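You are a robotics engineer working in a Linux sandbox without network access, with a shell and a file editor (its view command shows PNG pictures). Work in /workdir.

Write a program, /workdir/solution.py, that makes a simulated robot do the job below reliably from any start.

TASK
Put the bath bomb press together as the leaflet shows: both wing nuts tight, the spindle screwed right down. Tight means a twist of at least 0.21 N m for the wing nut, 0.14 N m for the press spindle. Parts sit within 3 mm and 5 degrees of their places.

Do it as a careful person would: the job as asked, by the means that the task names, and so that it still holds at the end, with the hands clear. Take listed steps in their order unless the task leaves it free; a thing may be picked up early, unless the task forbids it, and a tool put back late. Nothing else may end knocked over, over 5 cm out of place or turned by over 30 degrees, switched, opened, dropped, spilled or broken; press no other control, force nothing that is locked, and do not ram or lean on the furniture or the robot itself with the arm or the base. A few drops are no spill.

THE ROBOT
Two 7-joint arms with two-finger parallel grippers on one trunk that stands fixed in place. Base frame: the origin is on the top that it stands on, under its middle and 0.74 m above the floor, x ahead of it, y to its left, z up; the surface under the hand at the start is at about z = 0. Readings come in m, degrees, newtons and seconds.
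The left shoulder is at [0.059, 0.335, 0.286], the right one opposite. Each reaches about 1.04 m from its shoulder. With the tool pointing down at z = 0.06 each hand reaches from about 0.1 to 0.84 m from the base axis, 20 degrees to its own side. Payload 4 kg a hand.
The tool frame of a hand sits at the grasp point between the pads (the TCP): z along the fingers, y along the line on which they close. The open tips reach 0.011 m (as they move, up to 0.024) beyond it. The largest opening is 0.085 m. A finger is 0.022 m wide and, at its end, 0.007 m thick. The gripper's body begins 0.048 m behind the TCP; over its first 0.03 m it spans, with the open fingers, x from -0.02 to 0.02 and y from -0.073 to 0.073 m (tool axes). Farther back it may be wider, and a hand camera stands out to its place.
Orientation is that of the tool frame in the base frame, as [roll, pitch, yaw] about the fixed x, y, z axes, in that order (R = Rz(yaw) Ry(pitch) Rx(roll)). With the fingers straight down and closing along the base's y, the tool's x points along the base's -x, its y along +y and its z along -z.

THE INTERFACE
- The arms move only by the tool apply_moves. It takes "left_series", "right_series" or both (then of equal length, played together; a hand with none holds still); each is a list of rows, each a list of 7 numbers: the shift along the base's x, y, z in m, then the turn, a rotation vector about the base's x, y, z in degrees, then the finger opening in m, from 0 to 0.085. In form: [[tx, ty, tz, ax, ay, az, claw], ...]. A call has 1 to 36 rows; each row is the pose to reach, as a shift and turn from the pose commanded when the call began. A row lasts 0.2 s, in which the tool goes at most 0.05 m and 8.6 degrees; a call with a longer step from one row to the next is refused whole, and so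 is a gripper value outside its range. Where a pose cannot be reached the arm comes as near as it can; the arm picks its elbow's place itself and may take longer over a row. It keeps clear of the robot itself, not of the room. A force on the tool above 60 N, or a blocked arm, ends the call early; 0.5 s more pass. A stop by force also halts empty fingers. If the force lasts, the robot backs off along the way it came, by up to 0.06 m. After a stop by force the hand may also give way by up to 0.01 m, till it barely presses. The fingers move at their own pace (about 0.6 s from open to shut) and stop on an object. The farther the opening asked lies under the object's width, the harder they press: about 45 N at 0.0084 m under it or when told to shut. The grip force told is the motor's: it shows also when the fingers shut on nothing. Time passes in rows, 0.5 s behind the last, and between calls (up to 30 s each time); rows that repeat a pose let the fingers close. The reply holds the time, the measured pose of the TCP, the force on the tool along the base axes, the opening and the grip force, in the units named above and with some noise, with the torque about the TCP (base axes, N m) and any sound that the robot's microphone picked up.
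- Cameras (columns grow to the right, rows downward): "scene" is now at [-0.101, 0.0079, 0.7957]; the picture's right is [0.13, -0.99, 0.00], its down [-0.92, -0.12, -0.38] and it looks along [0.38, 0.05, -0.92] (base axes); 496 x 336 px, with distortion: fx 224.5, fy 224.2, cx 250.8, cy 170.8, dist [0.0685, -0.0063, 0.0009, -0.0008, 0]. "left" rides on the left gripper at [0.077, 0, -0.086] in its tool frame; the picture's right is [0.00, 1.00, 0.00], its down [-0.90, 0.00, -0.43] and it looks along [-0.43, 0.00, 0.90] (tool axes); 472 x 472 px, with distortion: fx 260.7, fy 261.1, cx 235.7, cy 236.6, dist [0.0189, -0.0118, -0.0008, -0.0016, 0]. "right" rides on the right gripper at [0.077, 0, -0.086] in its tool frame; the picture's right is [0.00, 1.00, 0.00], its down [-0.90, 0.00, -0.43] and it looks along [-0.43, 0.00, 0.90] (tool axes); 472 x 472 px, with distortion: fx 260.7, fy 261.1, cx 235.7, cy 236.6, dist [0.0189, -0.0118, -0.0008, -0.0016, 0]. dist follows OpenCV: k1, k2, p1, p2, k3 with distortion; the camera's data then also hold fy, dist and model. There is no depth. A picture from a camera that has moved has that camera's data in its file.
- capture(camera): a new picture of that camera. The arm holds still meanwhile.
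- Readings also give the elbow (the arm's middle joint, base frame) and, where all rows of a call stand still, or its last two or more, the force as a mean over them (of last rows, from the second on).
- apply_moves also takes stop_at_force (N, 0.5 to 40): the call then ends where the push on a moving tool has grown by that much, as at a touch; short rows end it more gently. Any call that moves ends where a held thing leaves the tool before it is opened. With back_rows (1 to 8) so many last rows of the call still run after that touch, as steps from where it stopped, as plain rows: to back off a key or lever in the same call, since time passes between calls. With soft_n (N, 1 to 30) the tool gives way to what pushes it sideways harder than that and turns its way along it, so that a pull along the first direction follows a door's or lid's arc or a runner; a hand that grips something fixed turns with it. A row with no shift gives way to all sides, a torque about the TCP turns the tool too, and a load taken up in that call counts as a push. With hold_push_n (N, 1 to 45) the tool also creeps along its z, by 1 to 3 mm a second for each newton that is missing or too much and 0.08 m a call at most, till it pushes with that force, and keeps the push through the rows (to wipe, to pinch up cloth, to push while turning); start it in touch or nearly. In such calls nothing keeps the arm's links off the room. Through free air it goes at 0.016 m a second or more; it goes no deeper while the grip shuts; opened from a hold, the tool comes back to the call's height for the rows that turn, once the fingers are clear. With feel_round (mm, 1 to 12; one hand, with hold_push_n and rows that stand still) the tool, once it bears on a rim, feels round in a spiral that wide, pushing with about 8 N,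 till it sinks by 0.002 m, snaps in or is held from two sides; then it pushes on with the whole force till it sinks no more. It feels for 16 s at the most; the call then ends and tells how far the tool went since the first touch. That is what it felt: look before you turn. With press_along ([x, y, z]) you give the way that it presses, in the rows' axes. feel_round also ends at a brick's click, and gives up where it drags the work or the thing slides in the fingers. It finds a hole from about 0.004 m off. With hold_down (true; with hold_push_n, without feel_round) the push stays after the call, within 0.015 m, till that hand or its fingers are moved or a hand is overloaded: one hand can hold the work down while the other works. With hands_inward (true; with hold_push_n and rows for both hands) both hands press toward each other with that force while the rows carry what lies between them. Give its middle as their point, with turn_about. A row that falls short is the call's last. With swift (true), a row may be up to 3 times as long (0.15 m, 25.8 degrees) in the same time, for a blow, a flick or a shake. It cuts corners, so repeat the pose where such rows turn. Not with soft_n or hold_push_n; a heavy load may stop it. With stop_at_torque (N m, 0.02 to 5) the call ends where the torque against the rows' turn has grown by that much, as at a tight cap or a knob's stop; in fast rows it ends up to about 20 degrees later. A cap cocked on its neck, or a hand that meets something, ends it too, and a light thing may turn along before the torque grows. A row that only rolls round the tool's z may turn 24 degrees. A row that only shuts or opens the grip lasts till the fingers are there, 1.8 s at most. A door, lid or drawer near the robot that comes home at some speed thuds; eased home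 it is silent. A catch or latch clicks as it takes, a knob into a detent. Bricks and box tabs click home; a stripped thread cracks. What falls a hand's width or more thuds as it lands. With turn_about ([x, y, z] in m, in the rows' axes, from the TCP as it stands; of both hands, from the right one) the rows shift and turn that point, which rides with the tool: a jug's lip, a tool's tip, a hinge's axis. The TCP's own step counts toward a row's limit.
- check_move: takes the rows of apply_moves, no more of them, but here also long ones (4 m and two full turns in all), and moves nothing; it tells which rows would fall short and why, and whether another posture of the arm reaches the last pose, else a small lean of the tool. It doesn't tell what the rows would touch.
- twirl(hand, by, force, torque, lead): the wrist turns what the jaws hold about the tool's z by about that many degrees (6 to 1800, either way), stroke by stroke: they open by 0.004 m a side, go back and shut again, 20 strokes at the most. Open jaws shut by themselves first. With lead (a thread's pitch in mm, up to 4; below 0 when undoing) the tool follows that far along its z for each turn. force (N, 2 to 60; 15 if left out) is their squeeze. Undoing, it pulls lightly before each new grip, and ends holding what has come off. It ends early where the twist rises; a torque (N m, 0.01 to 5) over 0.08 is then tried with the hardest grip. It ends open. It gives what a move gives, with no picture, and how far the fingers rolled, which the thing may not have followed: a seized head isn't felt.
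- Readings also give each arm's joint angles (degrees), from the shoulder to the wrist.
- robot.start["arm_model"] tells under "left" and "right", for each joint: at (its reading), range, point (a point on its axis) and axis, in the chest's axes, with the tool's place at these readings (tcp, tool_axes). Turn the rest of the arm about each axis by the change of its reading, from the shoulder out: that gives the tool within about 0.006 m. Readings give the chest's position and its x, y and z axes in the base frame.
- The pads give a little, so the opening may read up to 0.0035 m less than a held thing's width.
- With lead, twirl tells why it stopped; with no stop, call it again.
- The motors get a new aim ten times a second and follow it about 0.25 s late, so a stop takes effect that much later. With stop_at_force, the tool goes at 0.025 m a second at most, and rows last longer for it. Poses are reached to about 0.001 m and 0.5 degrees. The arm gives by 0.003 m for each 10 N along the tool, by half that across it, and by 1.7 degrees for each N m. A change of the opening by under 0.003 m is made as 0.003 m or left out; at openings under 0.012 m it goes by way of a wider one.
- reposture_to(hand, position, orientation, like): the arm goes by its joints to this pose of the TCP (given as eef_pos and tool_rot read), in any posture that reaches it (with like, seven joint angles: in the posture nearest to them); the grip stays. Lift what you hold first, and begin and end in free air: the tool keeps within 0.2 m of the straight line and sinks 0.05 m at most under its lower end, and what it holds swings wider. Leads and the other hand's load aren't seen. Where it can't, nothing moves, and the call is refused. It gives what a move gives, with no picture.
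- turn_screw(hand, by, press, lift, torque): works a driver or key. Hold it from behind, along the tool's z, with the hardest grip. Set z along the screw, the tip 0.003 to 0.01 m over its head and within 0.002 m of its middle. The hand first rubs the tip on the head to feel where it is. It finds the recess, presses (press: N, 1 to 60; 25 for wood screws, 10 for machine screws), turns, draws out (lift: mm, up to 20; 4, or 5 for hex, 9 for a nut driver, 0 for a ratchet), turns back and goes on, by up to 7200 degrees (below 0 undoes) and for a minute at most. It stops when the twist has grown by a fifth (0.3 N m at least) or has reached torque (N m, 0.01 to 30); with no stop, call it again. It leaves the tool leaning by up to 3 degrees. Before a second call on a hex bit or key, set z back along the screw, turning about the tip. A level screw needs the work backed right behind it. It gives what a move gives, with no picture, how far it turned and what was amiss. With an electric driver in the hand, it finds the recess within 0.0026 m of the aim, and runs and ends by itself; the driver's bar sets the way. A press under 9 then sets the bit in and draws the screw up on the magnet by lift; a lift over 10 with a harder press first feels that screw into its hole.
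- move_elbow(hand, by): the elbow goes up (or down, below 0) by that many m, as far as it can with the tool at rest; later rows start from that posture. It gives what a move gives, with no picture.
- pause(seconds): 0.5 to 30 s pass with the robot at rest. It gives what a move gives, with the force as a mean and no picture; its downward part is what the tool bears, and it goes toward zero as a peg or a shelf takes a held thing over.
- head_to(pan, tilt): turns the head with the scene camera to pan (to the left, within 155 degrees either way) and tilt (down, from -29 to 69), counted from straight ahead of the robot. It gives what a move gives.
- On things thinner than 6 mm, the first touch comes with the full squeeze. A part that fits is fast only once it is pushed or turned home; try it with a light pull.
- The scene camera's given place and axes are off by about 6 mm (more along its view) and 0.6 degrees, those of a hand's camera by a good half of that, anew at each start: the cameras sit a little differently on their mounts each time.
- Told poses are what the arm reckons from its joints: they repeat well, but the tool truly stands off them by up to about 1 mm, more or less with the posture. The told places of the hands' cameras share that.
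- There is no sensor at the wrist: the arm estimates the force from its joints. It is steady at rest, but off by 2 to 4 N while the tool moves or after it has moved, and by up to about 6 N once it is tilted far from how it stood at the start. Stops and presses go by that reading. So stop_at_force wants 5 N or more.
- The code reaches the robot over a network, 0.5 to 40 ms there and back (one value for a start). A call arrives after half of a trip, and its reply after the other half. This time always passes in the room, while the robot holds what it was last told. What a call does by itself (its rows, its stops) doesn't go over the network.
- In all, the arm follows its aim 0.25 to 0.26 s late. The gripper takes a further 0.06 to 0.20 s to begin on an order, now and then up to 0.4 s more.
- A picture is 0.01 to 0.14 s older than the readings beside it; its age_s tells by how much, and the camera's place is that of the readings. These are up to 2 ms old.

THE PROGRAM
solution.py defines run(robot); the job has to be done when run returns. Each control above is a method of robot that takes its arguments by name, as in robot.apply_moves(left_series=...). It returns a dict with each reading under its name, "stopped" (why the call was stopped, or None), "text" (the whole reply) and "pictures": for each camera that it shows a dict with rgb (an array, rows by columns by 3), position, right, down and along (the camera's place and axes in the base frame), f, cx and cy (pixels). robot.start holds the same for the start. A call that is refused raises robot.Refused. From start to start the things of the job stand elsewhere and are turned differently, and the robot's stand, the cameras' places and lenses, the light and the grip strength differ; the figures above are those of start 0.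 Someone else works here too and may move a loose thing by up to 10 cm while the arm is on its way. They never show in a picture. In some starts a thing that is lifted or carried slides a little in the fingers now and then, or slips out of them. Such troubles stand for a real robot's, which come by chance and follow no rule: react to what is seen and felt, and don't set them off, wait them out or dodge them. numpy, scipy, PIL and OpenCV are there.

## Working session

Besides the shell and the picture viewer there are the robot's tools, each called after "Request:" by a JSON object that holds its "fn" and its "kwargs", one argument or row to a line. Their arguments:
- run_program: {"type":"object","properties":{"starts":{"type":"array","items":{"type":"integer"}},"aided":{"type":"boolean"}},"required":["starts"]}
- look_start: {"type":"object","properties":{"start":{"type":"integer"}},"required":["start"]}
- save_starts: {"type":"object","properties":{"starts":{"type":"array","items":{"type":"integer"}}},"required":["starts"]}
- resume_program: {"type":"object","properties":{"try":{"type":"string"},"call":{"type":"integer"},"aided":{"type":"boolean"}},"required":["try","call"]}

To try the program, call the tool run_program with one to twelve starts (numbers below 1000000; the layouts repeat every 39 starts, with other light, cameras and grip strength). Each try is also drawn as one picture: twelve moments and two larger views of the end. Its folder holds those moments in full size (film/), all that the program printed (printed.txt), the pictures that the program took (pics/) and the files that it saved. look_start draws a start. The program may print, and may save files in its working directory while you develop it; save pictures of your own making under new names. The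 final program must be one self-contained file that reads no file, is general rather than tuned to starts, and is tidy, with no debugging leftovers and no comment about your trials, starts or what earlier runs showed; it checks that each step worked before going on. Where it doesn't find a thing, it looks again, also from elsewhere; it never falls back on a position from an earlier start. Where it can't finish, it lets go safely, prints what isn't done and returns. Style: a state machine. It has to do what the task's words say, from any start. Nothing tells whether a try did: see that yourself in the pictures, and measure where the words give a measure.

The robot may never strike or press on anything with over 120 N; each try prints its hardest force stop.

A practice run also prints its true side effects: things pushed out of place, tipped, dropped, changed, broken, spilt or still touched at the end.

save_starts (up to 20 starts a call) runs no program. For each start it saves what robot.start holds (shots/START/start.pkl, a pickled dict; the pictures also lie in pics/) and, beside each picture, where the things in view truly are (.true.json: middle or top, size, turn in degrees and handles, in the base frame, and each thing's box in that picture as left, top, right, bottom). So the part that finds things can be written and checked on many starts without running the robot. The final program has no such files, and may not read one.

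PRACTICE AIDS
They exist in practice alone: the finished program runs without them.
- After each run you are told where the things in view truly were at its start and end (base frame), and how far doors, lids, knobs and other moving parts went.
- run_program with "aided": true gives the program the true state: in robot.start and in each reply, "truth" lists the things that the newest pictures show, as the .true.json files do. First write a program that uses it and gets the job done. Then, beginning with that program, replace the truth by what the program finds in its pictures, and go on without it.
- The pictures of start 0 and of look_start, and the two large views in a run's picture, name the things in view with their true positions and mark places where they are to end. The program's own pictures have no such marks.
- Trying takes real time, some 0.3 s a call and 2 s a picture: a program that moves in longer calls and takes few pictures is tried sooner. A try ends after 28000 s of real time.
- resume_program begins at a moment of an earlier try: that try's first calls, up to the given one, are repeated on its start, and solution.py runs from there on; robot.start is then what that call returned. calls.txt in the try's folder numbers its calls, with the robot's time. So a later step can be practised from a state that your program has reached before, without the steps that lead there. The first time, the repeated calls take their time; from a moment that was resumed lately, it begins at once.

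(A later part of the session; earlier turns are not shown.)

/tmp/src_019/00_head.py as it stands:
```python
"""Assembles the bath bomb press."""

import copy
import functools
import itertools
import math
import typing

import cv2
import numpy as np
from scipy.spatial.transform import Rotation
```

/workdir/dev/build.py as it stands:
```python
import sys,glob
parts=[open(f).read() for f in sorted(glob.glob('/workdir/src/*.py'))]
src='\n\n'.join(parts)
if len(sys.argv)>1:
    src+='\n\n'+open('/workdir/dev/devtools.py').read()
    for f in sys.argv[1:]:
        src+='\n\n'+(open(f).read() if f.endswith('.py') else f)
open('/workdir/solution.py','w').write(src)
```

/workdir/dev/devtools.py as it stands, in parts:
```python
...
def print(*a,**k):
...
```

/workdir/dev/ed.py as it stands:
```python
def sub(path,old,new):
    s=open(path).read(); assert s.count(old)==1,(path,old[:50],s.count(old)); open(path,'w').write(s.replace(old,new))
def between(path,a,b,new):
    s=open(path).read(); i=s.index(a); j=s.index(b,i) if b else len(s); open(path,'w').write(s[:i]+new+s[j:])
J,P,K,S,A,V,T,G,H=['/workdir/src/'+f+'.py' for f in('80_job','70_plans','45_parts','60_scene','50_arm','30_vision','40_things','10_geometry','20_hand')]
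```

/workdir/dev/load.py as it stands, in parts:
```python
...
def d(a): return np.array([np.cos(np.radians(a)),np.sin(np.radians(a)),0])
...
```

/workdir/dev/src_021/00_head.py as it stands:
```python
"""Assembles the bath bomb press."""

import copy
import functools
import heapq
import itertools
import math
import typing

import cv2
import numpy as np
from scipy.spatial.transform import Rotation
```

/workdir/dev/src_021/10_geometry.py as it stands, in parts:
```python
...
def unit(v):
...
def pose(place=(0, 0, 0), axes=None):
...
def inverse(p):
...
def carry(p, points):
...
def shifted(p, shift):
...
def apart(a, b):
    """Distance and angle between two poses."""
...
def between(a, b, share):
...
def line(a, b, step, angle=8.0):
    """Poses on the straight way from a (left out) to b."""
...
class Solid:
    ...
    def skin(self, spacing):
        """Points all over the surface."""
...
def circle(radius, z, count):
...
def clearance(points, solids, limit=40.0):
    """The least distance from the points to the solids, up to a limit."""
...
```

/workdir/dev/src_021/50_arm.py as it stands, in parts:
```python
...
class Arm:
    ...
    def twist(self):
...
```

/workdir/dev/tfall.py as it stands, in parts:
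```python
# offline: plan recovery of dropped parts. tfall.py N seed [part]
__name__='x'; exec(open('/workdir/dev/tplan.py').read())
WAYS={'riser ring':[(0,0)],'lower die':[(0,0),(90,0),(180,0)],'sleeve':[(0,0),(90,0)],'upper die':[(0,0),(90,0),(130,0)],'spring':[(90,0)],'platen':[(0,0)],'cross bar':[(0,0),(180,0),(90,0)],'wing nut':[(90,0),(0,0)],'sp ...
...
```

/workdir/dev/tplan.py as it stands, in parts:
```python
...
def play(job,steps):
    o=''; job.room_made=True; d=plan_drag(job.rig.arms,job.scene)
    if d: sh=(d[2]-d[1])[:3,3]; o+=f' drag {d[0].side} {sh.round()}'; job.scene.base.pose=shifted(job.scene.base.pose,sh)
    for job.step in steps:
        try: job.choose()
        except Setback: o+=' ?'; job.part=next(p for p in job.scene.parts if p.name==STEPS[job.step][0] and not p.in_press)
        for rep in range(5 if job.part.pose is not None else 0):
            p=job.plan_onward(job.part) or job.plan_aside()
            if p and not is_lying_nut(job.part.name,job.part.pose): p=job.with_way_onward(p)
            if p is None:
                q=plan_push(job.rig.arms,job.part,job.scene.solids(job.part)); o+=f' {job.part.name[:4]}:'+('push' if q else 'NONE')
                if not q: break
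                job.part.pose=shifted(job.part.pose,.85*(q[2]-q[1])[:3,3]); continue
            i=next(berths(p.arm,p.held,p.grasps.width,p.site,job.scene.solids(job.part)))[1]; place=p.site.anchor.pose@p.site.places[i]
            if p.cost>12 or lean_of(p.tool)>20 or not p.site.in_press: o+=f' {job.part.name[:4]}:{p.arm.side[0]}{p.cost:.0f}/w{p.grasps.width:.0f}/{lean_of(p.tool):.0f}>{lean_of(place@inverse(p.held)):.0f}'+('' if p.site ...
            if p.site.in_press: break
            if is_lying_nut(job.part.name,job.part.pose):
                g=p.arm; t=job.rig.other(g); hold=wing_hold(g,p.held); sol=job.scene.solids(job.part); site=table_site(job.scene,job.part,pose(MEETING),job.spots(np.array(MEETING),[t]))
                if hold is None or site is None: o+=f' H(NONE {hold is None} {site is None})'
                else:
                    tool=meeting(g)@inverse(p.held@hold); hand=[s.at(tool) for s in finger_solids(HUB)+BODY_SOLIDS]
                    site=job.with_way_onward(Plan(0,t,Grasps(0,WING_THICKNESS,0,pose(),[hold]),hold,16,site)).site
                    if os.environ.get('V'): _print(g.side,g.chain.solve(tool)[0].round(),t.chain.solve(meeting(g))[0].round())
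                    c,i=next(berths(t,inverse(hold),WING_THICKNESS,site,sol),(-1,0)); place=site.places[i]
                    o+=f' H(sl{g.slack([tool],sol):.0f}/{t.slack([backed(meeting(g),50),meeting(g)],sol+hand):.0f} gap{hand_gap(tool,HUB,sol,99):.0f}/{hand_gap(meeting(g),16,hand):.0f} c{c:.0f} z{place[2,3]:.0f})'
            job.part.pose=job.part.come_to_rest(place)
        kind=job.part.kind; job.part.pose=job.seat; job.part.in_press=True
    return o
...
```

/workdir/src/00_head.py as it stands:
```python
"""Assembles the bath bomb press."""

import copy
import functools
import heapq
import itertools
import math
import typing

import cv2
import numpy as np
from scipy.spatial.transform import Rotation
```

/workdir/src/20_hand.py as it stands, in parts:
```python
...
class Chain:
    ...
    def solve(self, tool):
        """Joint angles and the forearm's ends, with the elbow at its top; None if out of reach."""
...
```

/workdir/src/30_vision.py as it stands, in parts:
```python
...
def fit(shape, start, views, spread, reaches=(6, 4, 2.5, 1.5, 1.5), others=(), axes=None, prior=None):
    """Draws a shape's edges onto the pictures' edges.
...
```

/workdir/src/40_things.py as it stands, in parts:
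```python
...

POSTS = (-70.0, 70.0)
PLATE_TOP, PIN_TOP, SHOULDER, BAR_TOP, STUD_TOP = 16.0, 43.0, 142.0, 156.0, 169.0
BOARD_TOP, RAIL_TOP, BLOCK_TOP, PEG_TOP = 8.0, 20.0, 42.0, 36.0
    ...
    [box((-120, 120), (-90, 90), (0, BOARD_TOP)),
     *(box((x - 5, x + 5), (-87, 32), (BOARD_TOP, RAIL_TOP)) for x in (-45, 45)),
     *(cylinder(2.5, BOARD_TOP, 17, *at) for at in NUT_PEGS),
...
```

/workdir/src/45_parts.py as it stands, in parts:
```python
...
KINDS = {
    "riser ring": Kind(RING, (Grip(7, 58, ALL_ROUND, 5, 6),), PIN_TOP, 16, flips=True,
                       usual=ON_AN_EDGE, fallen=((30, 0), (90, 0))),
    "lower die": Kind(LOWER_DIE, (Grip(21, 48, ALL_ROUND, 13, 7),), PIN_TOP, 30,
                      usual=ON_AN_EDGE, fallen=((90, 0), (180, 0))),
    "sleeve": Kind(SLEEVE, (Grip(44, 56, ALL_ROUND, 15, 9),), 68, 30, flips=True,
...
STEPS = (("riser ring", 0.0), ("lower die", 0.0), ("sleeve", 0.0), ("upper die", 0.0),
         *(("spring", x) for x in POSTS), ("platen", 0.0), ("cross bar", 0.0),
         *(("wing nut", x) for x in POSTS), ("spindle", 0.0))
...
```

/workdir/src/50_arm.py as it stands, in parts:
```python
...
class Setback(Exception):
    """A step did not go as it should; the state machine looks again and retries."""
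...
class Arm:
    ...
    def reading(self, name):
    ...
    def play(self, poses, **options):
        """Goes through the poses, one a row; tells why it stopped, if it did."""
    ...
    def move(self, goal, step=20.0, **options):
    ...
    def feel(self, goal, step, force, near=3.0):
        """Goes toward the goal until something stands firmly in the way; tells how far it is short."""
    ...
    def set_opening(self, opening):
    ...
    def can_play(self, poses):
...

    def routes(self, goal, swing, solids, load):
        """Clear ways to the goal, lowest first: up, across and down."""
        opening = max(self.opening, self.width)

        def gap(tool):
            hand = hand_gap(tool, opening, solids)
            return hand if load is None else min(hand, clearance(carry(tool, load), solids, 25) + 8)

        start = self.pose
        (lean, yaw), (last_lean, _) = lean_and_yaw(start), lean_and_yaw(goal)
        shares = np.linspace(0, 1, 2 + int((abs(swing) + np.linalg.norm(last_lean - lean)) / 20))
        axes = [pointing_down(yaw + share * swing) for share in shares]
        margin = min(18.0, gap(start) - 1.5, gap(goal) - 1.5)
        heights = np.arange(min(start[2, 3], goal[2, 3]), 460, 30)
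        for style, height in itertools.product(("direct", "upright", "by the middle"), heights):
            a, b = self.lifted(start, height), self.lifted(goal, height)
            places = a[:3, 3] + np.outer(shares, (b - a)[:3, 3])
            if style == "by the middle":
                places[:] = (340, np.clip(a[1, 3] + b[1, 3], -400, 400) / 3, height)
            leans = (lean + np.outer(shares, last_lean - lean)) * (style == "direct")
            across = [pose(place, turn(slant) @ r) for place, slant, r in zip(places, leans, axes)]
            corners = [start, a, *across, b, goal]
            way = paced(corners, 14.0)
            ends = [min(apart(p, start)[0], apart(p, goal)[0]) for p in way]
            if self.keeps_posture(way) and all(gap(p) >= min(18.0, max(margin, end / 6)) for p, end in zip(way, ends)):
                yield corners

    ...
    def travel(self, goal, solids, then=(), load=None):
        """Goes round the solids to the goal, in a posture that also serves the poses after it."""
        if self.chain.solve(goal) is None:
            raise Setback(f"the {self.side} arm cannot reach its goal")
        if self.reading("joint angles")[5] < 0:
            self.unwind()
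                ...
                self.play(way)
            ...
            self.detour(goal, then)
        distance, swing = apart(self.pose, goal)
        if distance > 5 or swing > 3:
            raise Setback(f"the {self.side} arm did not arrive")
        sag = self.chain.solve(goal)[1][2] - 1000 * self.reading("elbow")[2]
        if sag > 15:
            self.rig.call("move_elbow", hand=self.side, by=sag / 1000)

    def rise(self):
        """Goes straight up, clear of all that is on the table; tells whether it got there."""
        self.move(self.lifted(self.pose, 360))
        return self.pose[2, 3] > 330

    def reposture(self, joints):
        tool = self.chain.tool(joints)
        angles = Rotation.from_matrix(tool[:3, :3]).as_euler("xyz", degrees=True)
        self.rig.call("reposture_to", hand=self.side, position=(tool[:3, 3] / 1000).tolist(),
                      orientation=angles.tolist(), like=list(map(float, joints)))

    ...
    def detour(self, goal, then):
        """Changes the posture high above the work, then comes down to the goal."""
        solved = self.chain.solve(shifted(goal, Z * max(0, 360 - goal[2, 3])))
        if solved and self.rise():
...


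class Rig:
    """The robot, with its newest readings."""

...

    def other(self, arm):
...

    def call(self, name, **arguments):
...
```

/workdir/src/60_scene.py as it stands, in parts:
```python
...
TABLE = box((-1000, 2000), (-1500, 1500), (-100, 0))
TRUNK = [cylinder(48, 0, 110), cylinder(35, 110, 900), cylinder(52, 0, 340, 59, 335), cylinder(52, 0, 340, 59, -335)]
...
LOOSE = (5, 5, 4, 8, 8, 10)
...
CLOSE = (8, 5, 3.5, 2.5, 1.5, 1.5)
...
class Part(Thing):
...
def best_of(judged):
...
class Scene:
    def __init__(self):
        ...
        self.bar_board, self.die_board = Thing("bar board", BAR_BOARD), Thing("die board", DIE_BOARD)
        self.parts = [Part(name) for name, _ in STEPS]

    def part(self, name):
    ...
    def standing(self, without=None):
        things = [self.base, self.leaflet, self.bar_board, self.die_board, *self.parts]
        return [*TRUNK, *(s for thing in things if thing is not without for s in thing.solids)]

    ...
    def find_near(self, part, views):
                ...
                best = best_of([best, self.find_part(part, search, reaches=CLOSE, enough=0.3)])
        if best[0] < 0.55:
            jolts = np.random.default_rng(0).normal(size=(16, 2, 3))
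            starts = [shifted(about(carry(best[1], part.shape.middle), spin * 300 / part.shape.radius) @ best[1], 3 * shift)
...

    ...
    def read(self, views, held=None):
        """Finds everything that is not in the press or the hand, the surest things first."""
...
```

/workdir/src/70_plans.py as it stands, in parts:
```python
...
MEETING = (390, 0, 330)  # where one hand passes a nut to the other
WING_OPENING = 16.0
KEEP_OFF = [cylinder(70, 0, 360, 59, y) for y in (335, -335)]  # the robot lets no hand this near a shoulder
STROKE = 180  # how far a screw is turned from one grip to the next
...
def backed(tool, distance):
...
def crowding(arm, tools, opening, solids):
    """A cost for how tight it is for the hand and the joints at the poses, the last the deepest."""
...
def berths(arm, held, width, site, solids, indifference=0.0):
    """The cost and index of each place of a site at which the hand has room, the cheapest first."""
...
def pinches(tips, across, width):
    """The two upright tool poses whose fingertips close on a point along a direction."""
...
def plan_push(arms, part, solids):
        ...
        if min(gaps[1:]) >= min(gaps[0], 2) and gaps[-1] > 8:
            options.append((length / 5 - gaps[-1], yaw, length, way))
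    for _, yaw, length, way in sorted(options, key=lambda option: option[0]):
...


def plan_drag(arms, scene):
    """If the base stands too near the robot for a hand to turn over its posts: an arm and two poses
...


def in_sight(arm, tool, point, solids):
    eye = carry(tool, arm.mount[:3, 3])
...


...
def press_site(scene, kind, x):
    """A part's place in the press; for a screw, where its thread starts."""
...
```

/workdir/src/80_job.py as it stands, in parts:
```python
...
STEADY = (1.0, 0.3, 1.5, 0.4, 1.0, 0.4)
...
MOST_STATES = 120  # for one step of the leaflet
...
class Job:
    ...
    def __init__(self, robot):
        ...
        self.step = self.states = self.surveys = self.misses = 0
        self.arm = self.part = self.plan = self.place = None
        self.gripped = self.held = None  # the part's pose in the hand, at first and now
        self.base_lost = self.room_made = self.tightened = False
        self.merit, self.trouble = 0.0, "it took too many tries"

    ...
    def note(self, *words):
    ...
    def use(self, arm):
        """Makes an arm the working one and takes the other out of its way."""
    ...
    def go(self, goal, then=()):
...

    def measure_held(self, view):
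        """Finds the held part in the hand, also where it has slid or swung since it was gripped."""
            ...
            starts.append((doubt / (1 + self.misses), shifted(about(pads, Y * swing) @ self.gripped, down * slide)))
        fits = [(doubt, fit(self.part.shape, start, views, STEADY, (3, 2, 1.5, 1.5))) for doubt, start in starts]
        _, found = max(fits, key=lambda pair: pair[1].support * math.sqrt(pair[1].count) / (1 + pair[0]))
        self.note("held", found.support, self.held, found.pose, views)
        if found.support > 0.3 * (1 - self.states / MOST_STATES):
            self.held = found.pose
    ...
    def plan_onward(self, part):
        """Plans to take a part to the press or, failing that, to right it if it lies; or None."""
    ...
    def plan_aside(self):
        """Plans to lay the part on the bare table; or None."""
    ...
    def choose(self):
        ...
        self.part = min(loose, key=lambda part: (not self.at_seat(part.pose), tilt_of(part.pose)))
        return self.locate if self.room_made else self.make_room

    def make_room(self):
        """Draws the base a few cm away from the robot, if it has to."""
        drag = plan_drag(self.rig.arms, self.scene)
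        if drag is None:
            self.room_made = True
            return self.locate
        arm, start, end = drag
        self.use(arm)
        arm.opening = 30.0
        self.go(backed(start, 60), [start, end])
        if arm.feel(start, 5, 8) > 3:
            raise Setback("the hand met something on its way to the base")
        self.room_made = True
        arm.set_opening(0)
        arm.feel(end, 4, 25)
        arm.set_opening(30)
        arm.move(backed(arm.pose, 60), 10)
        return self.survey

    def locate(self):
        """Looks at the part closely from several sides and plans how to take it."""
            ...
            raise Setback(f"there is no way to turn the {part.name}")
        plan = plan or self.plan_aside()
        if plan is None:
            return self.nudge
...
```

```bash
cd /workdir && cp -r src dev/src_025 && cat > /tmp/e.py <<'EOF'
exec(open('/workdir/dev/ed.py').read())
between(P,'def plan_drag(','def in_sight(','''def plan_drag(arms, scene, thing, points, room, holds):
    """An arm and two poses between which it draws a thing by one of the holds, so that points
    of it get room from the robot; or None."""
    foot, solids = thing.solids[0].skin(10), scene.solids(thing)
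    fixed = [*TRUNK, *(solid for other in scene.fixtures if other is not thing for solid in other.solids)]
    shifts = [shift for length in (15, 25, 33, 40) for shift in circle(length, 0, 24)
              if clearance(foot + shift, fixed) > 2]
    shifts.sort(key=lambda shift: np.linalg.norm(shift) / 20 - clearance(points + shift, TRUNK, room))
    for shift in shifts[:8]:
        options = [(crowding(arm, [backed(start, 100), start], DRAG_OPENING, solids + thing.solids)
                    + crowding(arm, [shifted(start, shift)], DRAG_OPENING, [TABLE, *fixed]), arm, start)
                   for arm in arms for start in holds]
        cost, arm, start = min(options, key=lambda option: option[0])
        if cost < math.inf:
            return arm, start, shifted(start, shift)
    return None


def plan_base_drag(arms, scene):
    """Draws the base by its pin, if it stands too near the robot for a hand to turn over its posts."""
    base, solids, nut = scene.base.pose, scene.solids(scene.base), KINDS["wing nut"]
    held = inverse(nut.grips[0].tool(0, 0))
    if all(any(next(berths(arm, held, 34, press_site(scene, nut, x), solids), None) for arm in arms) for x in POSTS):
        return None
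    holds = [tool for across in circle(1, 0, 24)[:12] for tool in pinches(carry(base, Z * 23), across, 8)]
    return plan_drag(arms, scene, scene.base, carry(base, [(x, 0, BAR_TOP) for x in POSTS]), 125, holds)


def plan_board_drag(arms, scene, part):
    """Draws the bar board by a rail, if a part on it lies too near the robot for a hand."""
    board, middle = scene.bar_board, part.middle[None]
    if board.pose is None or clearance(middle, board.solids[1:3], 60) > 50 or clearance(middle, TRUNK, 120) > 100:
        return None
    holds = [tool for x in RAILS for y in range(-75, 22, 5)
             for tool in pinches(carry(board.pose, (x, y, BOARD_TOP + 3)), board.pose[:3, 0], 10)]
    return plan_drag(arms, scene, board, middle, 110, holds)


''')
sub(P,'WING_OPENING = 16.0\n','WING_OPENING, DRAG_OPENING = 16.0, 28.0\n')
sub(P,'''            options.append((length / 5 - gaps[-1], yaw, length, way))''','''            room = clearance((part.middle + way * length)[None], TRUNK, 130)
            options.append((length / 5 - gaps[-1] - room / 2, yaw, length, way))''')
sub(T,'POSTS = (-70.0, 70.0)\n','POSTS, RAILS = (-70.0, 70.0), (-45.0, 45.0)\n')
sub(T,'for x in (-45, 45)),','for x in RAILS),')
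sub(S,'''        self.parts = [Part(name) for name, _ in STEPS]
''','''        self.fixtures = [self.base, self.leaflet, self.bar_board, self.die_board]
        self.parts = [Part(name) for name, _ in STEPS]
''')
sub(S,'''        things = [self.base, self.leaflet, self.bar_board, self.die_board, *self.parts]
        return [*TRUNK, *(s for thing in things if thing is not without for s in thing.solids)]''',
'''        return [*TRUNK, *(s for thing in self.fixtures + self.parts if thing is not without for s in thing.solids)]''')
sub(S,'''        if best[0] < 0.55:
            jolts''','''        if part.shape.radius > 80:
            slid = [best[1] @ pose(X * slide) for slide in range(-36, 37, 8)]
            best = best_of([best, self.best(part, slid, views, LOOSE, CLOSE[1:])])
        if best[0] < 0.55:
            jolts''')
between(J,'    def make_room(self):','    def locate(self):','''    def make_room(self):
        """Draws the base or a board a few cm away from the robot."""
        thing, (arm, start, end) = self.drag
        self.use(arm)
        arm.opening = DRAG_OPENING
        self.go(backed(start, 60), [start, end])
        if arm.feel(start, 5, 8) > 3:
            raise Setback(f"the hand met something on its way to the {thing.name}")
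        self.drawn.add(thing.name)
        arm.set_opening(0)
        arm.feel(end, 4, 25)
        self.note("drew", (arm.pose - start)[:3, 3], arm.width, arm.reading("force"))
        arm.set_opening(DRAG_OPENING)
        arm.move(backed(arm.pose, 60), 10)
        return self.survey

''')
sub(J,'''        return self.locate if self.room_made else self.make_room
''','''        drag = self.step == 0 and "base" not in self.drawn and plan_base_drag(self.rig.arms, self.scene)
        self.drag = self.scene.base, drag
        return self.make_room if drag else self.locate
''')
sub(J,'''        plan = plan or self.plan_aside()
''','''        drag = not plan and "bar board" not in self.drawn and plan_board_drag(self.rig.arms, self.scene, part)
        if drag:
            self.drag = self.scene.bar_board, drag
            return self.make_room
        plan = plan or self.plan_aside()
''')
sub(J,'''        self.arm = self.part = self.plan = self.place = None
''','''        self.arm = self.part = self.plan = self.place = self.drag = None
        self.drawn = set()  # what has been drawn away from the robot; once is all that the job allows
''')
sub(J,'self.base_lost = self.room_made = self.tightened = False','self.base_lost = self.tightened = False')
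between(J,'        fits = [(doubt, fit(','        self.note("held"','''        found = self.likeliest(starts, views)
        if found.support < 0.42:
            found = self.likeliest([(0.0, found.pose)] + [(0.25, shifted(found.pose, X * aside)) for aside in range(-32, 33, 4)], views)
''')
sub(J,'''    def measure_held(self, view):''','''    def likeliest(self, starts, views):
        """The best fit of the held part from starts that each come with a doubt."""
        fits = [(doubt, fit(self.part.shape, start, views, STEADY, (3, 2, 1.5, 1.5))) for doubt, start in starts]
        return max(fits, key=lambda pair: pair[1].support * math.sqrt(pair[1].count) / (1 + pair[0]))[1]

    def measure_held(self, view):''')
sub(J,'0.3 * (1 - self.states / MOST_STATES)','0.3 * (1 - (self.states / MOST_STATES) ** 2)')
# routes round the shoulder, and undoing a twisted upper arm
sub(A,'''        shares = np.linspace(0, 1, 2 + int((abs(swing) + np.linalg.norm(last_lean - lean)) / 20))
''','''        count = max((abs(swing) + np.linalg.norm(last_lean - lean)) / 20, apart(start, goal)[0] / 70)
        shares = np.linspace(0, 1, 2 + int(count))
''')
sub(A,'''            if style == "by the middle":
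''','''            if style == "round":
                places = self.rounded(places, shares)
            if style == "by the middle":
''')
sub(A,'''itertools.product(("direct", "upright", "by the middle"), heights)''','''itertools.product(("round", "direct", "upright", "by the middle"), heights)''')
sub(A,'''* (style == "direct")''','''* (style in ("round", "direct"))''')
sub(A,'''    def routes(self, goal''','''    def rounded(self, places, shares):
        """A straight way, bent outward where it cuts near the shoulder: there the upper arm would twist."""
        out = (places - self.chain.shoulder) * [1, 1, 0]
        reach = np.linalg.norm(out, axis=1)
        least = np.minimum(reach[0] + shares * (reach[-1] - reach[0]), 380)
        return places + unit(out) * np.maximum(least - reach, 0)[:, None]

    def routes(self, goal''')
between(A,'''        distance, swing = apart(self.pose, goal)
        if distance > 5''','    def rise(self)','''        sag = self.chain.solve(goal)[1][2] - 1000 * self.reading("elbow")[2]
        if sag > 15:
            self.rig.call("move_elbow", hand=self.side, by=sag / 1000)
        if load is None and abs(self.reading("joint angles")[2]) > 110:
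            self.detour(goal, then)
        distance, swing = apart(self.pose, goal)
        if distance > 5 or swing > 3:
            raise Setback(f"the {self.side} arm did not arrive")

''')
EOF
python3 /tmp/e.py && sed -i 's/o=.., job.room_made=True; d=plan_drag(job.rig.arms,job.scene)/XX/; s/job.room_made=True; d=plan_drag(job.rig.arms,job.scene)/job.drawn.add("base"); d=plan_base_drag(job.rig.arms,job.scene)/' dev/tplan.py && python3 - <<'EOF'
exec(open('/workdir/dev/ed.py').read())
sub('/workdir/dev/tplan.py','''            p=job.plan_onward(job.part) or job.plan_aside()
''','''            p=job.plan_onward(job.part); d=not p and 'b' not in job.drawn and plan_board_drag(job.rig.arms,job.scene,job.part)
            if d:
                sh=(d[2]-d[1])[:3,3]; o+=f' boarddrag {d[0].side} {sh.round()} at {(inverse(job.scene.bar_board.pose)@d[1])[:2,3].round()}'; job.drawn.add('b'); B=job.scene.bar_board
                for x in job.scene.parts:
                    if x.pose is not None and not x.in_press and B.solids[0].distance(x.middle[None]*[1,1,0]+4*Z)[0]<0: x.pose=shifted(x.pose,sh)
                B.pose=shifted(B.pose,sh); continue
            p=p or job.plan_aside()
''')
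EOF
sed -n 1,60p src/10_geometry.py | grep -n "def unit" -A4; cat dev/load.py; python3 dev/tplan.py 7 19 16 10 1
```

```text
7:def unit(v):
8-    return v / np.maximum(np.linalg.norm(v, axis=-1, keepdims=True), 1e-9)
9-
10-
11-def cross(a, b):
import glob,sys,pickle,time
sys.path.insert(0,'/workdir/dev')
from montage import montage
for _f in sorted(glob.glob('/workdir/src/*.py')): exec(compile(open(_f).read(),_f,'exec'),globals())
np.set_printoptions(precision=2,suppress=True,linewidth=200)
import fingers as FG
from scipy.optimize import least_squares
A_=np.arcsin(0.43)
MOUNT0=pose([77,0,-86.5],np.array([[0,1,0],[-np.cos(A_),0,-np.sin(A_)],[-np.sin(A_),0,np.cos(A_)]]).T)
def tool_of(r,h): return pose(1000*np.array(r[h+'_eef_pos']),Rotation.from_euler('xyz',r[h+'_tool_rot'],degrees=True).as_matrix())
def readlog(path):
    f=open(path,'rb'); L=[]
    try:
        while True: L.append(pickle.load(f))
    except (EOFError,pickle.UnpicklingError): pass
    return [(*e,i) for i,e in enumerate(L[0])] if isinstance(L[0],list) else L
def shots(path):
    out=[]
    for n,k,r,i in readlog(path):
        if isinstance(r,dict) and 'left_eef_pos' in r: last=r
        if n=='capture':
            h=k['camera']; out.append(dict(i=i,side=h,pic=r['pictures'][h],tool=tool_of(last,h) if h!='scene' else None,read=last,tag=r.get('tag'),truth=r.get('truth'),width=1000*last.get(h+'_gripper_width',0)))
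    return out
def tpose(t): 
    R=turn(Z*t['yaw']); return pose(1000*np.array(t['centre'])-Z*500*t['size'][2],R)
def draw(view,items,crop=None,S=3,others=(),gain=170):
    im=np.clip(view.rgb[:,:,::-1]*gain,0,255).astype(np.uint8)
    pts=[view.project(sh.outline(p,view,others)[0]) for sh,p in items]
    x0=y0=0
    if crop:
        a=np.concatenate(pts) if sum(map(len,pts)) else view.project(items[0][1][:3,3])[None]
        c=(a.min(0)+a.max(0))/2; x0,y0=np.clip(c-crop/2,0,view.size-crop).astype(int); im=im[y0:y0+crop,x0:x0+crop]
    im=cv2.resize(im,None,fx=S,fy=S,interpolation=cv2.INTER_CUBIC)
    for k,q in enumerate(pts):
        for u in q: cv2.circle(im,tuple(np.round(((u-[x0,y0]+.5)*S-.5)*8).astype(int)),7,[(0,0,255),(0,255,0),(255,0,255),(255,0,0)][k%4],-1,cv2.LINE_AA,3)
    return im
def hand_view(pic,tool,mount,width=85,white=None):
    return View(pic,tool@mount,white_of(pic) if white is None else white,[s.at(tool) for s in finger_solids(width)+BODY_SOLIDS[:2]])
def old_views(names,side,run='005_start0'):
    ds=[pickle.load(open(f'/workdir/runs/{run}/{n}.pkl','rb')) for n in names]
    m,g=true_mount([d['pic'] for d in ds],MOUNT0)
    w=np.median([white_of(d['pic']) for d in ds],0)
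    return [hand_view(d['pic'],told_camera(d['pic'])@inverse(MOUNT0),m,85,w) for d in ds],ds[0]['truth']
def pfit(make,par,P,views,free,spread,reaches=(4,3,2,1.5,1.5),others=(),mountfree=False):
    """fit pose + named shape parameters"""
    par=dict(par); P0=P.copy(); par0=dict(par)
    for reach in reaches:
        J=[];O=[];C=[]
        for v in views:
            sh=make(**par); 
            def allp(sh,P):
                pts,tg=carry(P,sh.edges[:,:3]),sh.edges[:,3:6]@P[:3,:3].T; r=sh.edges[:,6:]
                tw=v.eye-pts; tw-=tg*(tw*tg).sum(1,keepdims=True); ln=np.abs(r)/np.maximum(np.linalg.norm(tw,axis=1,keepdims=True),1e-6)
                pts=pts+np.abs(r)*np.minimum(ln,1)*unit(tw); pts+=r*np.sqrt(np.maximum(1-ln**2,0))*np.cross(tg,unit(tw)); return pts,tg
            pts,tg=allp(sh,P); vis=sh.outline(P,v,others)[0]
            if not len(vis): continue
            m=np.array([(np.abs(vis-q).sum(1)<1e-6).any() for q in pts])
            px,n=v.across(pts[m],tg[m]); off,cl=v.edge_near(px,n,reach,sh.hue)
            cols=[pixel_rates(v,pts[m],n,P[:3,3])]
            for k in free:
                s2=make(**{**par,k:par[k]+.01})
                if len(s2.edges)!=len(sh.edges): s2=make(**{**par,k:par[k]-.01}); d=-.01
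                else: d=.01
                cols.append((((v.project(allp(s2,P)[0][m])-px)*n).sum(1)/d)[:,None])
            J.append(np.hstack(cols));O.append(off);C.append(cl)
        J,O,C=map(np.concatenate,(J,O,C)); K=np.diag(1/np.r_[spread,[2]*len(free)]**2); ch=np.zeros(J.shape[1])
        st=np.r_[P[:3,3]-P0[:3,3],turn_of(P[:3,:3]@P0[:3,:3].T),[par[k]-par0[k] for k in free]]
        for sc in (reach,reach/2,reach/3,reach/3):
            w=C/(1+((O-J@ch)/sc)**2)/sc**2/4
            ch=np.linalg.solve(J.T@(w[:,None]*J)+K,J.T@(w*O)-K@st)
        P=pose(P[:3,3]+ch[:3],turn(ch[3:6])@P[:3,:3])
        for k,c in zip(free,ch[6:]): par[k]+=c
    print({k:round(float(par[k]),2) for k in free},P[:3,3],round(yaw_of(P),1),round(tilt_of(P),1),'sup',np.mean(C*np.exp(-.5*((O-J@ch)/.6)**2)).round(2),len(O))
    return P,par
import json
def sv(k,run='008'):
    S=shots(f'/workdir/runs/{run}_start{k}/log.pkl'); V=[]
    for h in('left','right'):
        ss=[s for s in S if s['side']==h][:3 if run=='008' else 4]
        m,g=true_mount([s['pic'] for s in ss],MOUNT0); w=np.median([white_of(s['pic']) for s in ss],0)
        V+=[hand_view(s['pic'],s['tool'],m,85,w) for s in ss]
    T={}
    for s in S:
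        for t in s['truth'] or []:
            if not any(np.allclose(t['centre'],u['centre'],atol=.003) for u in T.get(t['name'],[])): T.setdefault(t['name'],[]).append(t)
    return V,T
def ortho(V,c,ax,ay,hx,hy,S,grid=10):
    u,w=np.meshgrid(np.arange(-hx,hx,1/S),np.arange(hy,-hy,-1/S)); P=c+u[...,None]*ax+w[...,None]*ay
    acc=0;n=1e-6
    for v in V:
        px=v.project(P); ok=v.within(px)&(px[...,1]<285); acc=acc+sample(v.rgb,px)*ok[...,None]; n=n+ok[...,None]
    im=np.clip((acc/n)[:,:,::-1]*190,0,255).astype(np.uint8).copy()
    for a in np.arange(-hx//grid*grid,hx+1,grid):
        for b in np.arange(-hy//grid*grid,hy+1,grid):
            cv2.circle(im,(int((a+hx)*S),int((hy-b)*S)),2 if a%50==0 and b%50==0 else 1,(0,0,255) if a%50==0 and b%50==0 else (255,0,0),-1)
    return im
def d(a): return np.array([np.cos(np.radians(a)),np.sin(np.radians(a)),0])

exec(compile(open('/workdir/dev/devtools.py').read(),'/workdir/dev/devtools.py','exec'),globals())
7:  boarddrag left [25.  0.  0.] at [-45. -25.] wing:r7/w9/0>3tab H(sl14/40 gap99/6 c-15 z8) wing:r9/w9/0>3tab H(sl14/40 gap93/6 c-15 z8) spin:r32/w21/0>0tab spin:r24/w48/45>45bar 5s
19:  lowe:r12/w48/8>8 boarddrag left [40.  0.  0.] at [-45. -25.] wing:r9/w9/8>3tab H(sl14/40 gap88/6 c-16 z0) wing:r5/w9/0>3tab H(sl4/40 gap86/6 c-15 z0) spin:r26/w48/52>38bar 4s
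16:  boarddrag left [33.  0.  0.] at [-45. -25.] spin:r40/w18/0>0tab spin:r26/w48/30>60bar 4s
10:  drag right [ 28. -28.   0.] rise:r28/w54/12>12tab ? wing:l6/w9/0>3tab H(sl4/40 gap99/6 c-16 z0) spin:l36/w55/0>0tab spin:r22/w48/30>45bar 6s
1:  lowe:r13/w48/12>12tab wing:r5/w9/0>3tab H(sl14/40 gap98/6 c-17 z0) wing:r20/w9/18>18tab H(NONE True False) wing:r5/w9/3>3tab H(sl14/40 gap98/6 c-17 z0) 3s
```

```bash
cd /workdir && cat > /tmp/e.py <<'EOF'
exec(open('/workdir/dev/ed.py').read())
sub(P,'middle, 110, holds','middle, 103, holds')
sub(A,'''        self.rig.call("reposture_to", hand=self.side, position=(tool[:3, 3] / 1000).tolist(),
                      orientation=angles.tolist(), like=list(map(float, joints)))''','''        with contextlib.suppress(Setback):
            self.rig.call("reposture_to", hand=self.side, position=(tool[:3, 3] / 1000).tolist(),
                          orientation=angles.tolist(), like=list(map(float, joints)))''')
sub(A,'''    def reposture(self, joints):
''','''    def reposture(self, joints):
        """Goes by the joints, if the robot finds a way."""
''')
between(A,'        solved = self.chain.solve(shifted(goal, Z * max(0, 360','class Rig:','''        above = shifted(goal, Z * max(0, 360 - goal[2, 3]))
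        solved = self.chain.solve(above)
        if solved and self.rise():
            self.reposture(solved[0])
            way = line(self.pose, goal, 28.0)
            if apart(self.pose, above)[0] < 30 and self.can_play([*way, *then]):
                self.play(way)


''')
sub('/workdir/src/00_head.py','import copy\n','import contextlib\nimport copy\n')
EOF
python3 /tmp/e.py; cat src/00_head.py; for k in 2 3 10 16 18; do echo "== $k"; grep -E "SETBACK|DETOUR|REFUSED|stop |felt|SOUND" runs/025_start$k/dev.txt | cut -c1-130 | sed 's/^ *//' | tr '\n' ';' | cut -c1-1500; echo; tail -1 runs/025_start$k/dev.txt; done
```

```text
"""Assembles the bath bomb press."""

import contextlib
import copy
import functools
import heapq
import itertools
import math
import typing

import cv2
import numpy as np
from scipy.spatial.transform import Rotation
== 2
stop 88 stopped in row 4 (right hand): the held thing left the tool; the commanded pose is now the measured one;SETBACK the right arm did not arrive;felt [ 1.2  -2.24  0.01];stop 314 stopped in row 6 (left hand): the held thing left the tool; the commanded pose is now the measured one;SETBACK the left arm did not arrive;stop 540 stopped in row 11 (right hand): the torque grew by the amount asked; the commanded pose is now the measured one;stop 544 stopped in row 3 (right hand): the torque grew by the amount asked; the commanded pose is now the measured one;stop 548 stopped in row 3 (right hand): the torque grew by the amount asked; the commanded pose is now the measured one;stop 670 stopped in row 11 (left hand): the torque grew by the amount asked; the commanded pose is now the measured one;stop 674 stopped in row 2 (left hand): the torque grew by the amount asked; the commanded pose is now the measured one;stop 678 stopped in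 row 3 (left hand): the torque grew by the amount asked; the commanded pose is now the measured one;stop 793 stopped in row 18 (right hand): the torque grew by the amount asked; the commanded pose is now the measured one;stop 798 stopped in row 3 (right hand): the torque grew by the amount asked; the commanded pose is now the measured one;

[808 t=1388 cpu=174] 11 finish spindle
== 3
felt [-1.64 -0.15 28.75];stop 438 stopped in row 21 (right hand): the torque grew by the amount asked; the commanded pose is now the measured one;stop 491 stopped in row 10 (right hand): the torque grew by the amount asked; the commanded pose is now the measured one;stop 495 stopped in row 3 (right hand): the torque grew by the amount asked; the commanded pose is now the measured one;stop 499 stopped in row 3 (right hand): the torque grew by the amount asked; the commanded pose is now the measured one;stop 616 stopped in row 9 (left hand): the torque grew by the amount asked; the commanded pose is now the measured one;stop 620 stopped in row 3 (left hand): the torque grew by the amount asked; the commanded pose is now the measured one;stop 624 stopped in row 3 (left hand): the torque grew by the amount asked; the commanded pose is now the measured one;stop 695 stopped in row 8 (right hand): the torque grew by the amount asked; the commanded pose is now the measured one;stop 715 stopped in row 7 (right hand): the torque grew by the amount asked; the commanded pose is now the measured one;stop 747 stopped in row 2 (right hand): the torque grew by the amount asked; the commanded pose is now the measured one;

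[758 t=1324 cpu=142] 11 finish spindle
== 10
felt [-0.81  0.17 44.33];stop 412 stopped in row 16 (left hand): the torque grew by the amount asked; the commanded pose is now the measured one;stop 457 stopped in row 11 (left hand): the torque grew by the amount asked; the commanded pose is now the measured one;stop 461 stopped in row 3 (left hand): the torque grew by the amount asked; the commanded pose is now the measured one;stop 465 stopped in row 2 (left hand): the torque grew by the amount asked; the commanded pose is now the measured one;stop 570 stopped in row 18 (left hand): the torque grew by the amount asked; the commanded pose is now the measured one;stop 595 stopped in row 11 (left hand): the torque grew by the amount asked; the commanded pose is now the measured one;stop 599 stopped in row 3 (left hand): the torque grew by the amount asked; the commanded pose is now the measured one;stop 603 stopped in row 3 (left hand): the torque grew by the amount asked; the commanded pose is now the measured one;stop 695 stopped in row 9 (left hand): the torque grew by the amount asked; the commanded pose is now the measured one;stop 711 stopped in row 13 (left hand): the torque grew by the amount asked; the commanded pose is now the measured one;stop 723 stopped in row 5 (left hand): the torque grew by the amount asked; the commanded pose is now the measured one;stop 727 stopped in row 25 (left hand): the torque grew by the amount asked; the commanded pose is now the measured one;stop 738 stopped in row 16 (left hand): t

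[757 t=1350 cpu=150] 11 finish spindle
== 16
felt [-0.09 -1.52 24.17];stop 399 stopped in row 19 (left hand): the torque grew by the amount asked; the commanded pose is now the measured one;stop 416 stopped in row 6 (left hand): the torque grew by the amount asked; the commanded pose is now the measured one;stop 424 stopped in row 12 (left hand): the torque grew by the amount asked; the commanded pose is now the measured one;stop 428 stopped in row 4 (left hand): the torque grew by the amount asked; the commanded pose is now the measured one;stop 488 stopped in row 15 (left hand): the torque grew by the amount asked; the commanded pose is now the measured one;stop 508 stopped in row 5 (left hand): the torque grew by the amount asked; the commanded pose is now the measured one;stop 516 stopped in row 11 (left hand): the torque grew by the amount asked; the commanded pose is now the measured one;stop 528 stopped in row 14 (left hand): the torque grew by the amount asked; the commanded pose is now the measured one;stop 532 stopped in row 3 (left hand): the torque grew by the amount asked; the commanded pose is now the measured one;stop 643 stopped in row 14 (right hand): the torque grew by the amount asked; the commanded pose is now the measured one;stop 675 stopped in row 2 (right hand): the torque grew by the amount asked; the commanded pose is now the measured one;

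[685 t=1198 cpu=112] 11 finish spindle
== 18
stop 433 stopped in row 11 (left hand): the torque grew by the amount asked; the commanded pose is now the measured one;stop 437 stopped in row 3 (left hand): the torque grew by the amount asked; the commanded pose is now the measured one;stop 441 stopped in row 5 (left hand): the torque grew by the amount asked; the commanded pose is now the measured one;stop 546 stopped in row 13 (right hand): the torque grew by the amount asked; the commanded pose is now the measured one;stop 554 stopped in row 11 (right hand): the torque grew by the amount asked; the commanded pose is now the measured one;stop 574 stopped in row 10 (right hand): the torque grew by the amount asked; the commanded pose is now the measured one;stop 578 stopped in row 3 (right hand): the torque grew by the amount asked; the commanded pose is now the measured one;stop 582 stopped in row 3 (right hand): the torque grew by the amount asked; the commanded pose is now the measured one;stop 586 stopped in row 2 (right hand): the torque grew by the amount asked; the commanded pose is now the measured one;felt [ 0.84 -1.2   5.42];stop 653 stopped in row 2 (right hand): it sank and bears again, or is held from two sides; the commanded pose is now the meas;felt [-1.66 -0.3   4.72];stop 703 stopped in row 14 (right hand): the torque grew by the amount asked; the commanded pose is now the measured one;stop 708 stopped in row 7 (right hand): the torque grew by the amount asked; the commanded pose is now the measured one;

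[718 t=1245 cpu=103] 11 finish spindle
```

```bash
cd /workdir && for k in 2 3 10 16 18; do echo "== $k"; python3 - <<EOF
import re
L=open('/workdir/runs/025_start$k/dev.txt').read().split('\n')
cur=[]
for l in L:
    if l.startswith('['):
        if cur: print(hd,len(cur),' '.join(cur[:1]),'...',' '.join(cur[-6:]))
        cur=[]; hd=l.split(']')[1]
    m=re.match(r'\s+stroke (\S+) (\S+) (\S+)',l)
    if m: s=f'{float(m[1]):.0f}/{float(m[2]):.1f}/w{float(m[3]):.1f}'
    m=re.match(r'\s+twist (\S+)',l)
    if m: cur.append(s+'/T'+m[1])
EOF
done
```

```text
== 2
 8 screw wing nut 15 180/5.5/w13.2/T0.04 ... 180/1.0/w12.7/T0.02 180/0.5/w12.7/T0.02 180/-0.0/w12.7/T-0.01 56/-0.2/w13.7/T0.25 10/-0.2/w13.9/T0.41 8/-0.2/w14.4/T0.47
 9 screw wing nut 15 181/5.5/w13.2/T0.06 ... 180/1.0/w12.7/T-0.1 180/0.5/w12.7/T0.0 180/-0.0/w12.7/T0.18 50/-0.1/w13.7/T0.21 7/-0.2/w13.7/T0.36 16/-0.2/w14.4/T0.53
 10 screw spindle 13 180/9.1/w41.5/T0.02 ... 180/3.0/w41.5/T0.03 180/2.1/w41.5/T0.07 180/1.2/w41.3/T0.05 180/0.4/w41.5/T0.03 177/-0.5/w41.3/T0.23 4/-0.5/w42.0/T0.75
== 3
 8 screw wing nut 16 157/5.6/w14.0/T-0.01 ... 180/1.0/w13.3/T0.06 180/0.5/w12.7/T0.02 180/-0.0/w12.7/T0.0 52/-0.1/w13.5/T0.22 12/-0.2/w13.5/T0.36 12/-0.2/w14.3/T0.56
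 9 screw wing nut 15 180/5.5/w13.5/T-0.08 ... 180/1.0/w12.7/T0.01 180/0.5/w12.7/T0.09 180/-0.0/w12.7/T-0.07 45/-0.1/w13.3/T0.13 16/-0.2/w13.5/T0.3 9/-0.2/w13.5/T0.41
 10 screw spindle 15 180/9.1/w41.6/T0.04 ... 180/3.0/w41.1/T0.01 180/2.1/w41.1/T0.03 180/1.2/w41.1/T0.04 180/0.4/w41.1/T0.0 180/-0.5/w41.1/T0.2 1/-0.5/w41.6/T0.73
== 10
 8 screw wing nut 16 181/5.5/w14.1/T0.05 ... 180/1.0/w12.7/T0.02 180/0.5/w12.7/T0.01 180/-0.0/w12.7/T0.11 55/-0.2/w13.1/T0.29 9/-0.2/w13.7/T0.29 8/-0.2/w13.7/T0.55
 9 screw wing nut 16 180/5.5/w14.1/T0.0 ... 180/1.0/w12.7/T0.03 180/0.5/w12.7/T-0.02 180/-0.0/w13.1/T0.0 52/-0.1/w13.1/T0.14 13/-0.2/w13.7/T0.34 8/-0.2/w13.7/T0.43
 10 screw spindle 18 180/9.1/w41.6/T0.02 ... 9/1.2/w41.6/T0.03 51/0.9/w41.6/T0.02 120/0.4/w41.6/T0.01 173/-0.5/w41.2/T0.28 4/-0.5/w41.6/T0.21 4/-0.5/w41.6/T1.06
== 16
 8 screw wing nut 16 180/5.5/w13.2/T0.02 ... 180/1.0/w13.2/T0.0 180/0.5/w12.8/T0.04 28/0.4/w13.2/T-0.01 152/0.0/w13.2/T-0.02 55/-0.1/w13.6/T0.26 20/-0.2/w14.4/T0.43
 9 screw wing nut 17 180/5.5/w13.2/T0.02 ... 155/1.0/w12.8/T0.11 56/0.8/w12.8/T-0.02 124/0.5/w12.8/T-0.02 180/-0.0/w13.2/T-0.04 65/-0.2/w14.0/T0.43 16/-0.2/w15.2/T0.61
 10 screw spindle 14 180/9.1/w41.6/T0.0 ... 180/3.0/w41.2/T-0.02 180/2.1/w41.6/T0.03 180/1.2/w41.6/T0.02 180/0.4/w41.6/T0.05 180/-0.5/w41.6/T0.21 1/-0.5/w42.0/T0.67
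== 18
 8 screw wing nut 15 180/5.5/w14.1/T0.01 ... 180/1.0/w12.8/T0.01 180/0.5/w12.8/T-0.02 180/-0.0/w13.2/T0.04 55/-0.2/w13.2/T0.3 10/-0.2/w13.7/T0.16 25/-0.2/w14.1/T0.72
 9 screw wing nut 18 180/5.5/w14.1/T0.05 ... 180/0.5/w12.8/T0.02 180/0.0/w12.8/T0.07 48/-0.1/w13.2/T0.18 13/-0.2/w13.7/T0.32 9/-0.2/w13.7/T0.33 8/-0.2/w13.7/T0.55
 10 screw spindle 13 180/9.1/w41.2/T0.01 ... 180/3.0/w41.6/T0.02 180/2.1/w41.6/T0.05 180/1.2/w41.6/T0.12 180/0.4/w41.6/T0.06 171/-0.5/w41.6/T0.2 10/-0.5/w41.6/T0.76
```

```bash
cd /workdir && python3 dev/tplan.py 19 7 22 26 && python3 dev/build.py dev/auto.py && python3 -c "import ast;ast.parse(open('solution.py').read())"
```

```text
19:  lowe:r12/w48/8>8 boarddrag left [33.  0.  0.] at [-45. -25.] wing:r7/w9/8>3tab H(sl14/40 gap88/6 c-16 z0) wing:r5/w9/0>3tab H(sl4/40 gap86/6 c-15 z0) spin:r26/w48/52>38bar 4s
7:  boarddrag left [25.  0.  0.] at [-45. -25.] wing:r7/w9/0>3tab H(sl14/40 gap99/6 c-15 z8) wing:r9/w9/0>3tab H(sl14/40 gap93/6 c-15 z8) spin:r32/w21/0>0tab spin:r24/w48/45>45bar 4s
22:  lowe:l13/w48/12>12tab wing:l8/w9/15>3tab H(sl14/40 gap99/6 c-16 z0) wing:r5/w9/0>3tab H(sl14/40 gap99/6 c-17 z0) spin:r30/w48/30>60bar 6s
26:  rise:r12/w58/10>0 slee:r13/w56/8>8 uppe:r13/w18/15>15 wing:r6/w9/15>3tab H(sl14/40 gap97/6 c-15 z0) wing:r7/w9/0>3tab H(sl14/40 gap97/6 c-15 z0) spin:r25/w48/15>60bar 3s
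```

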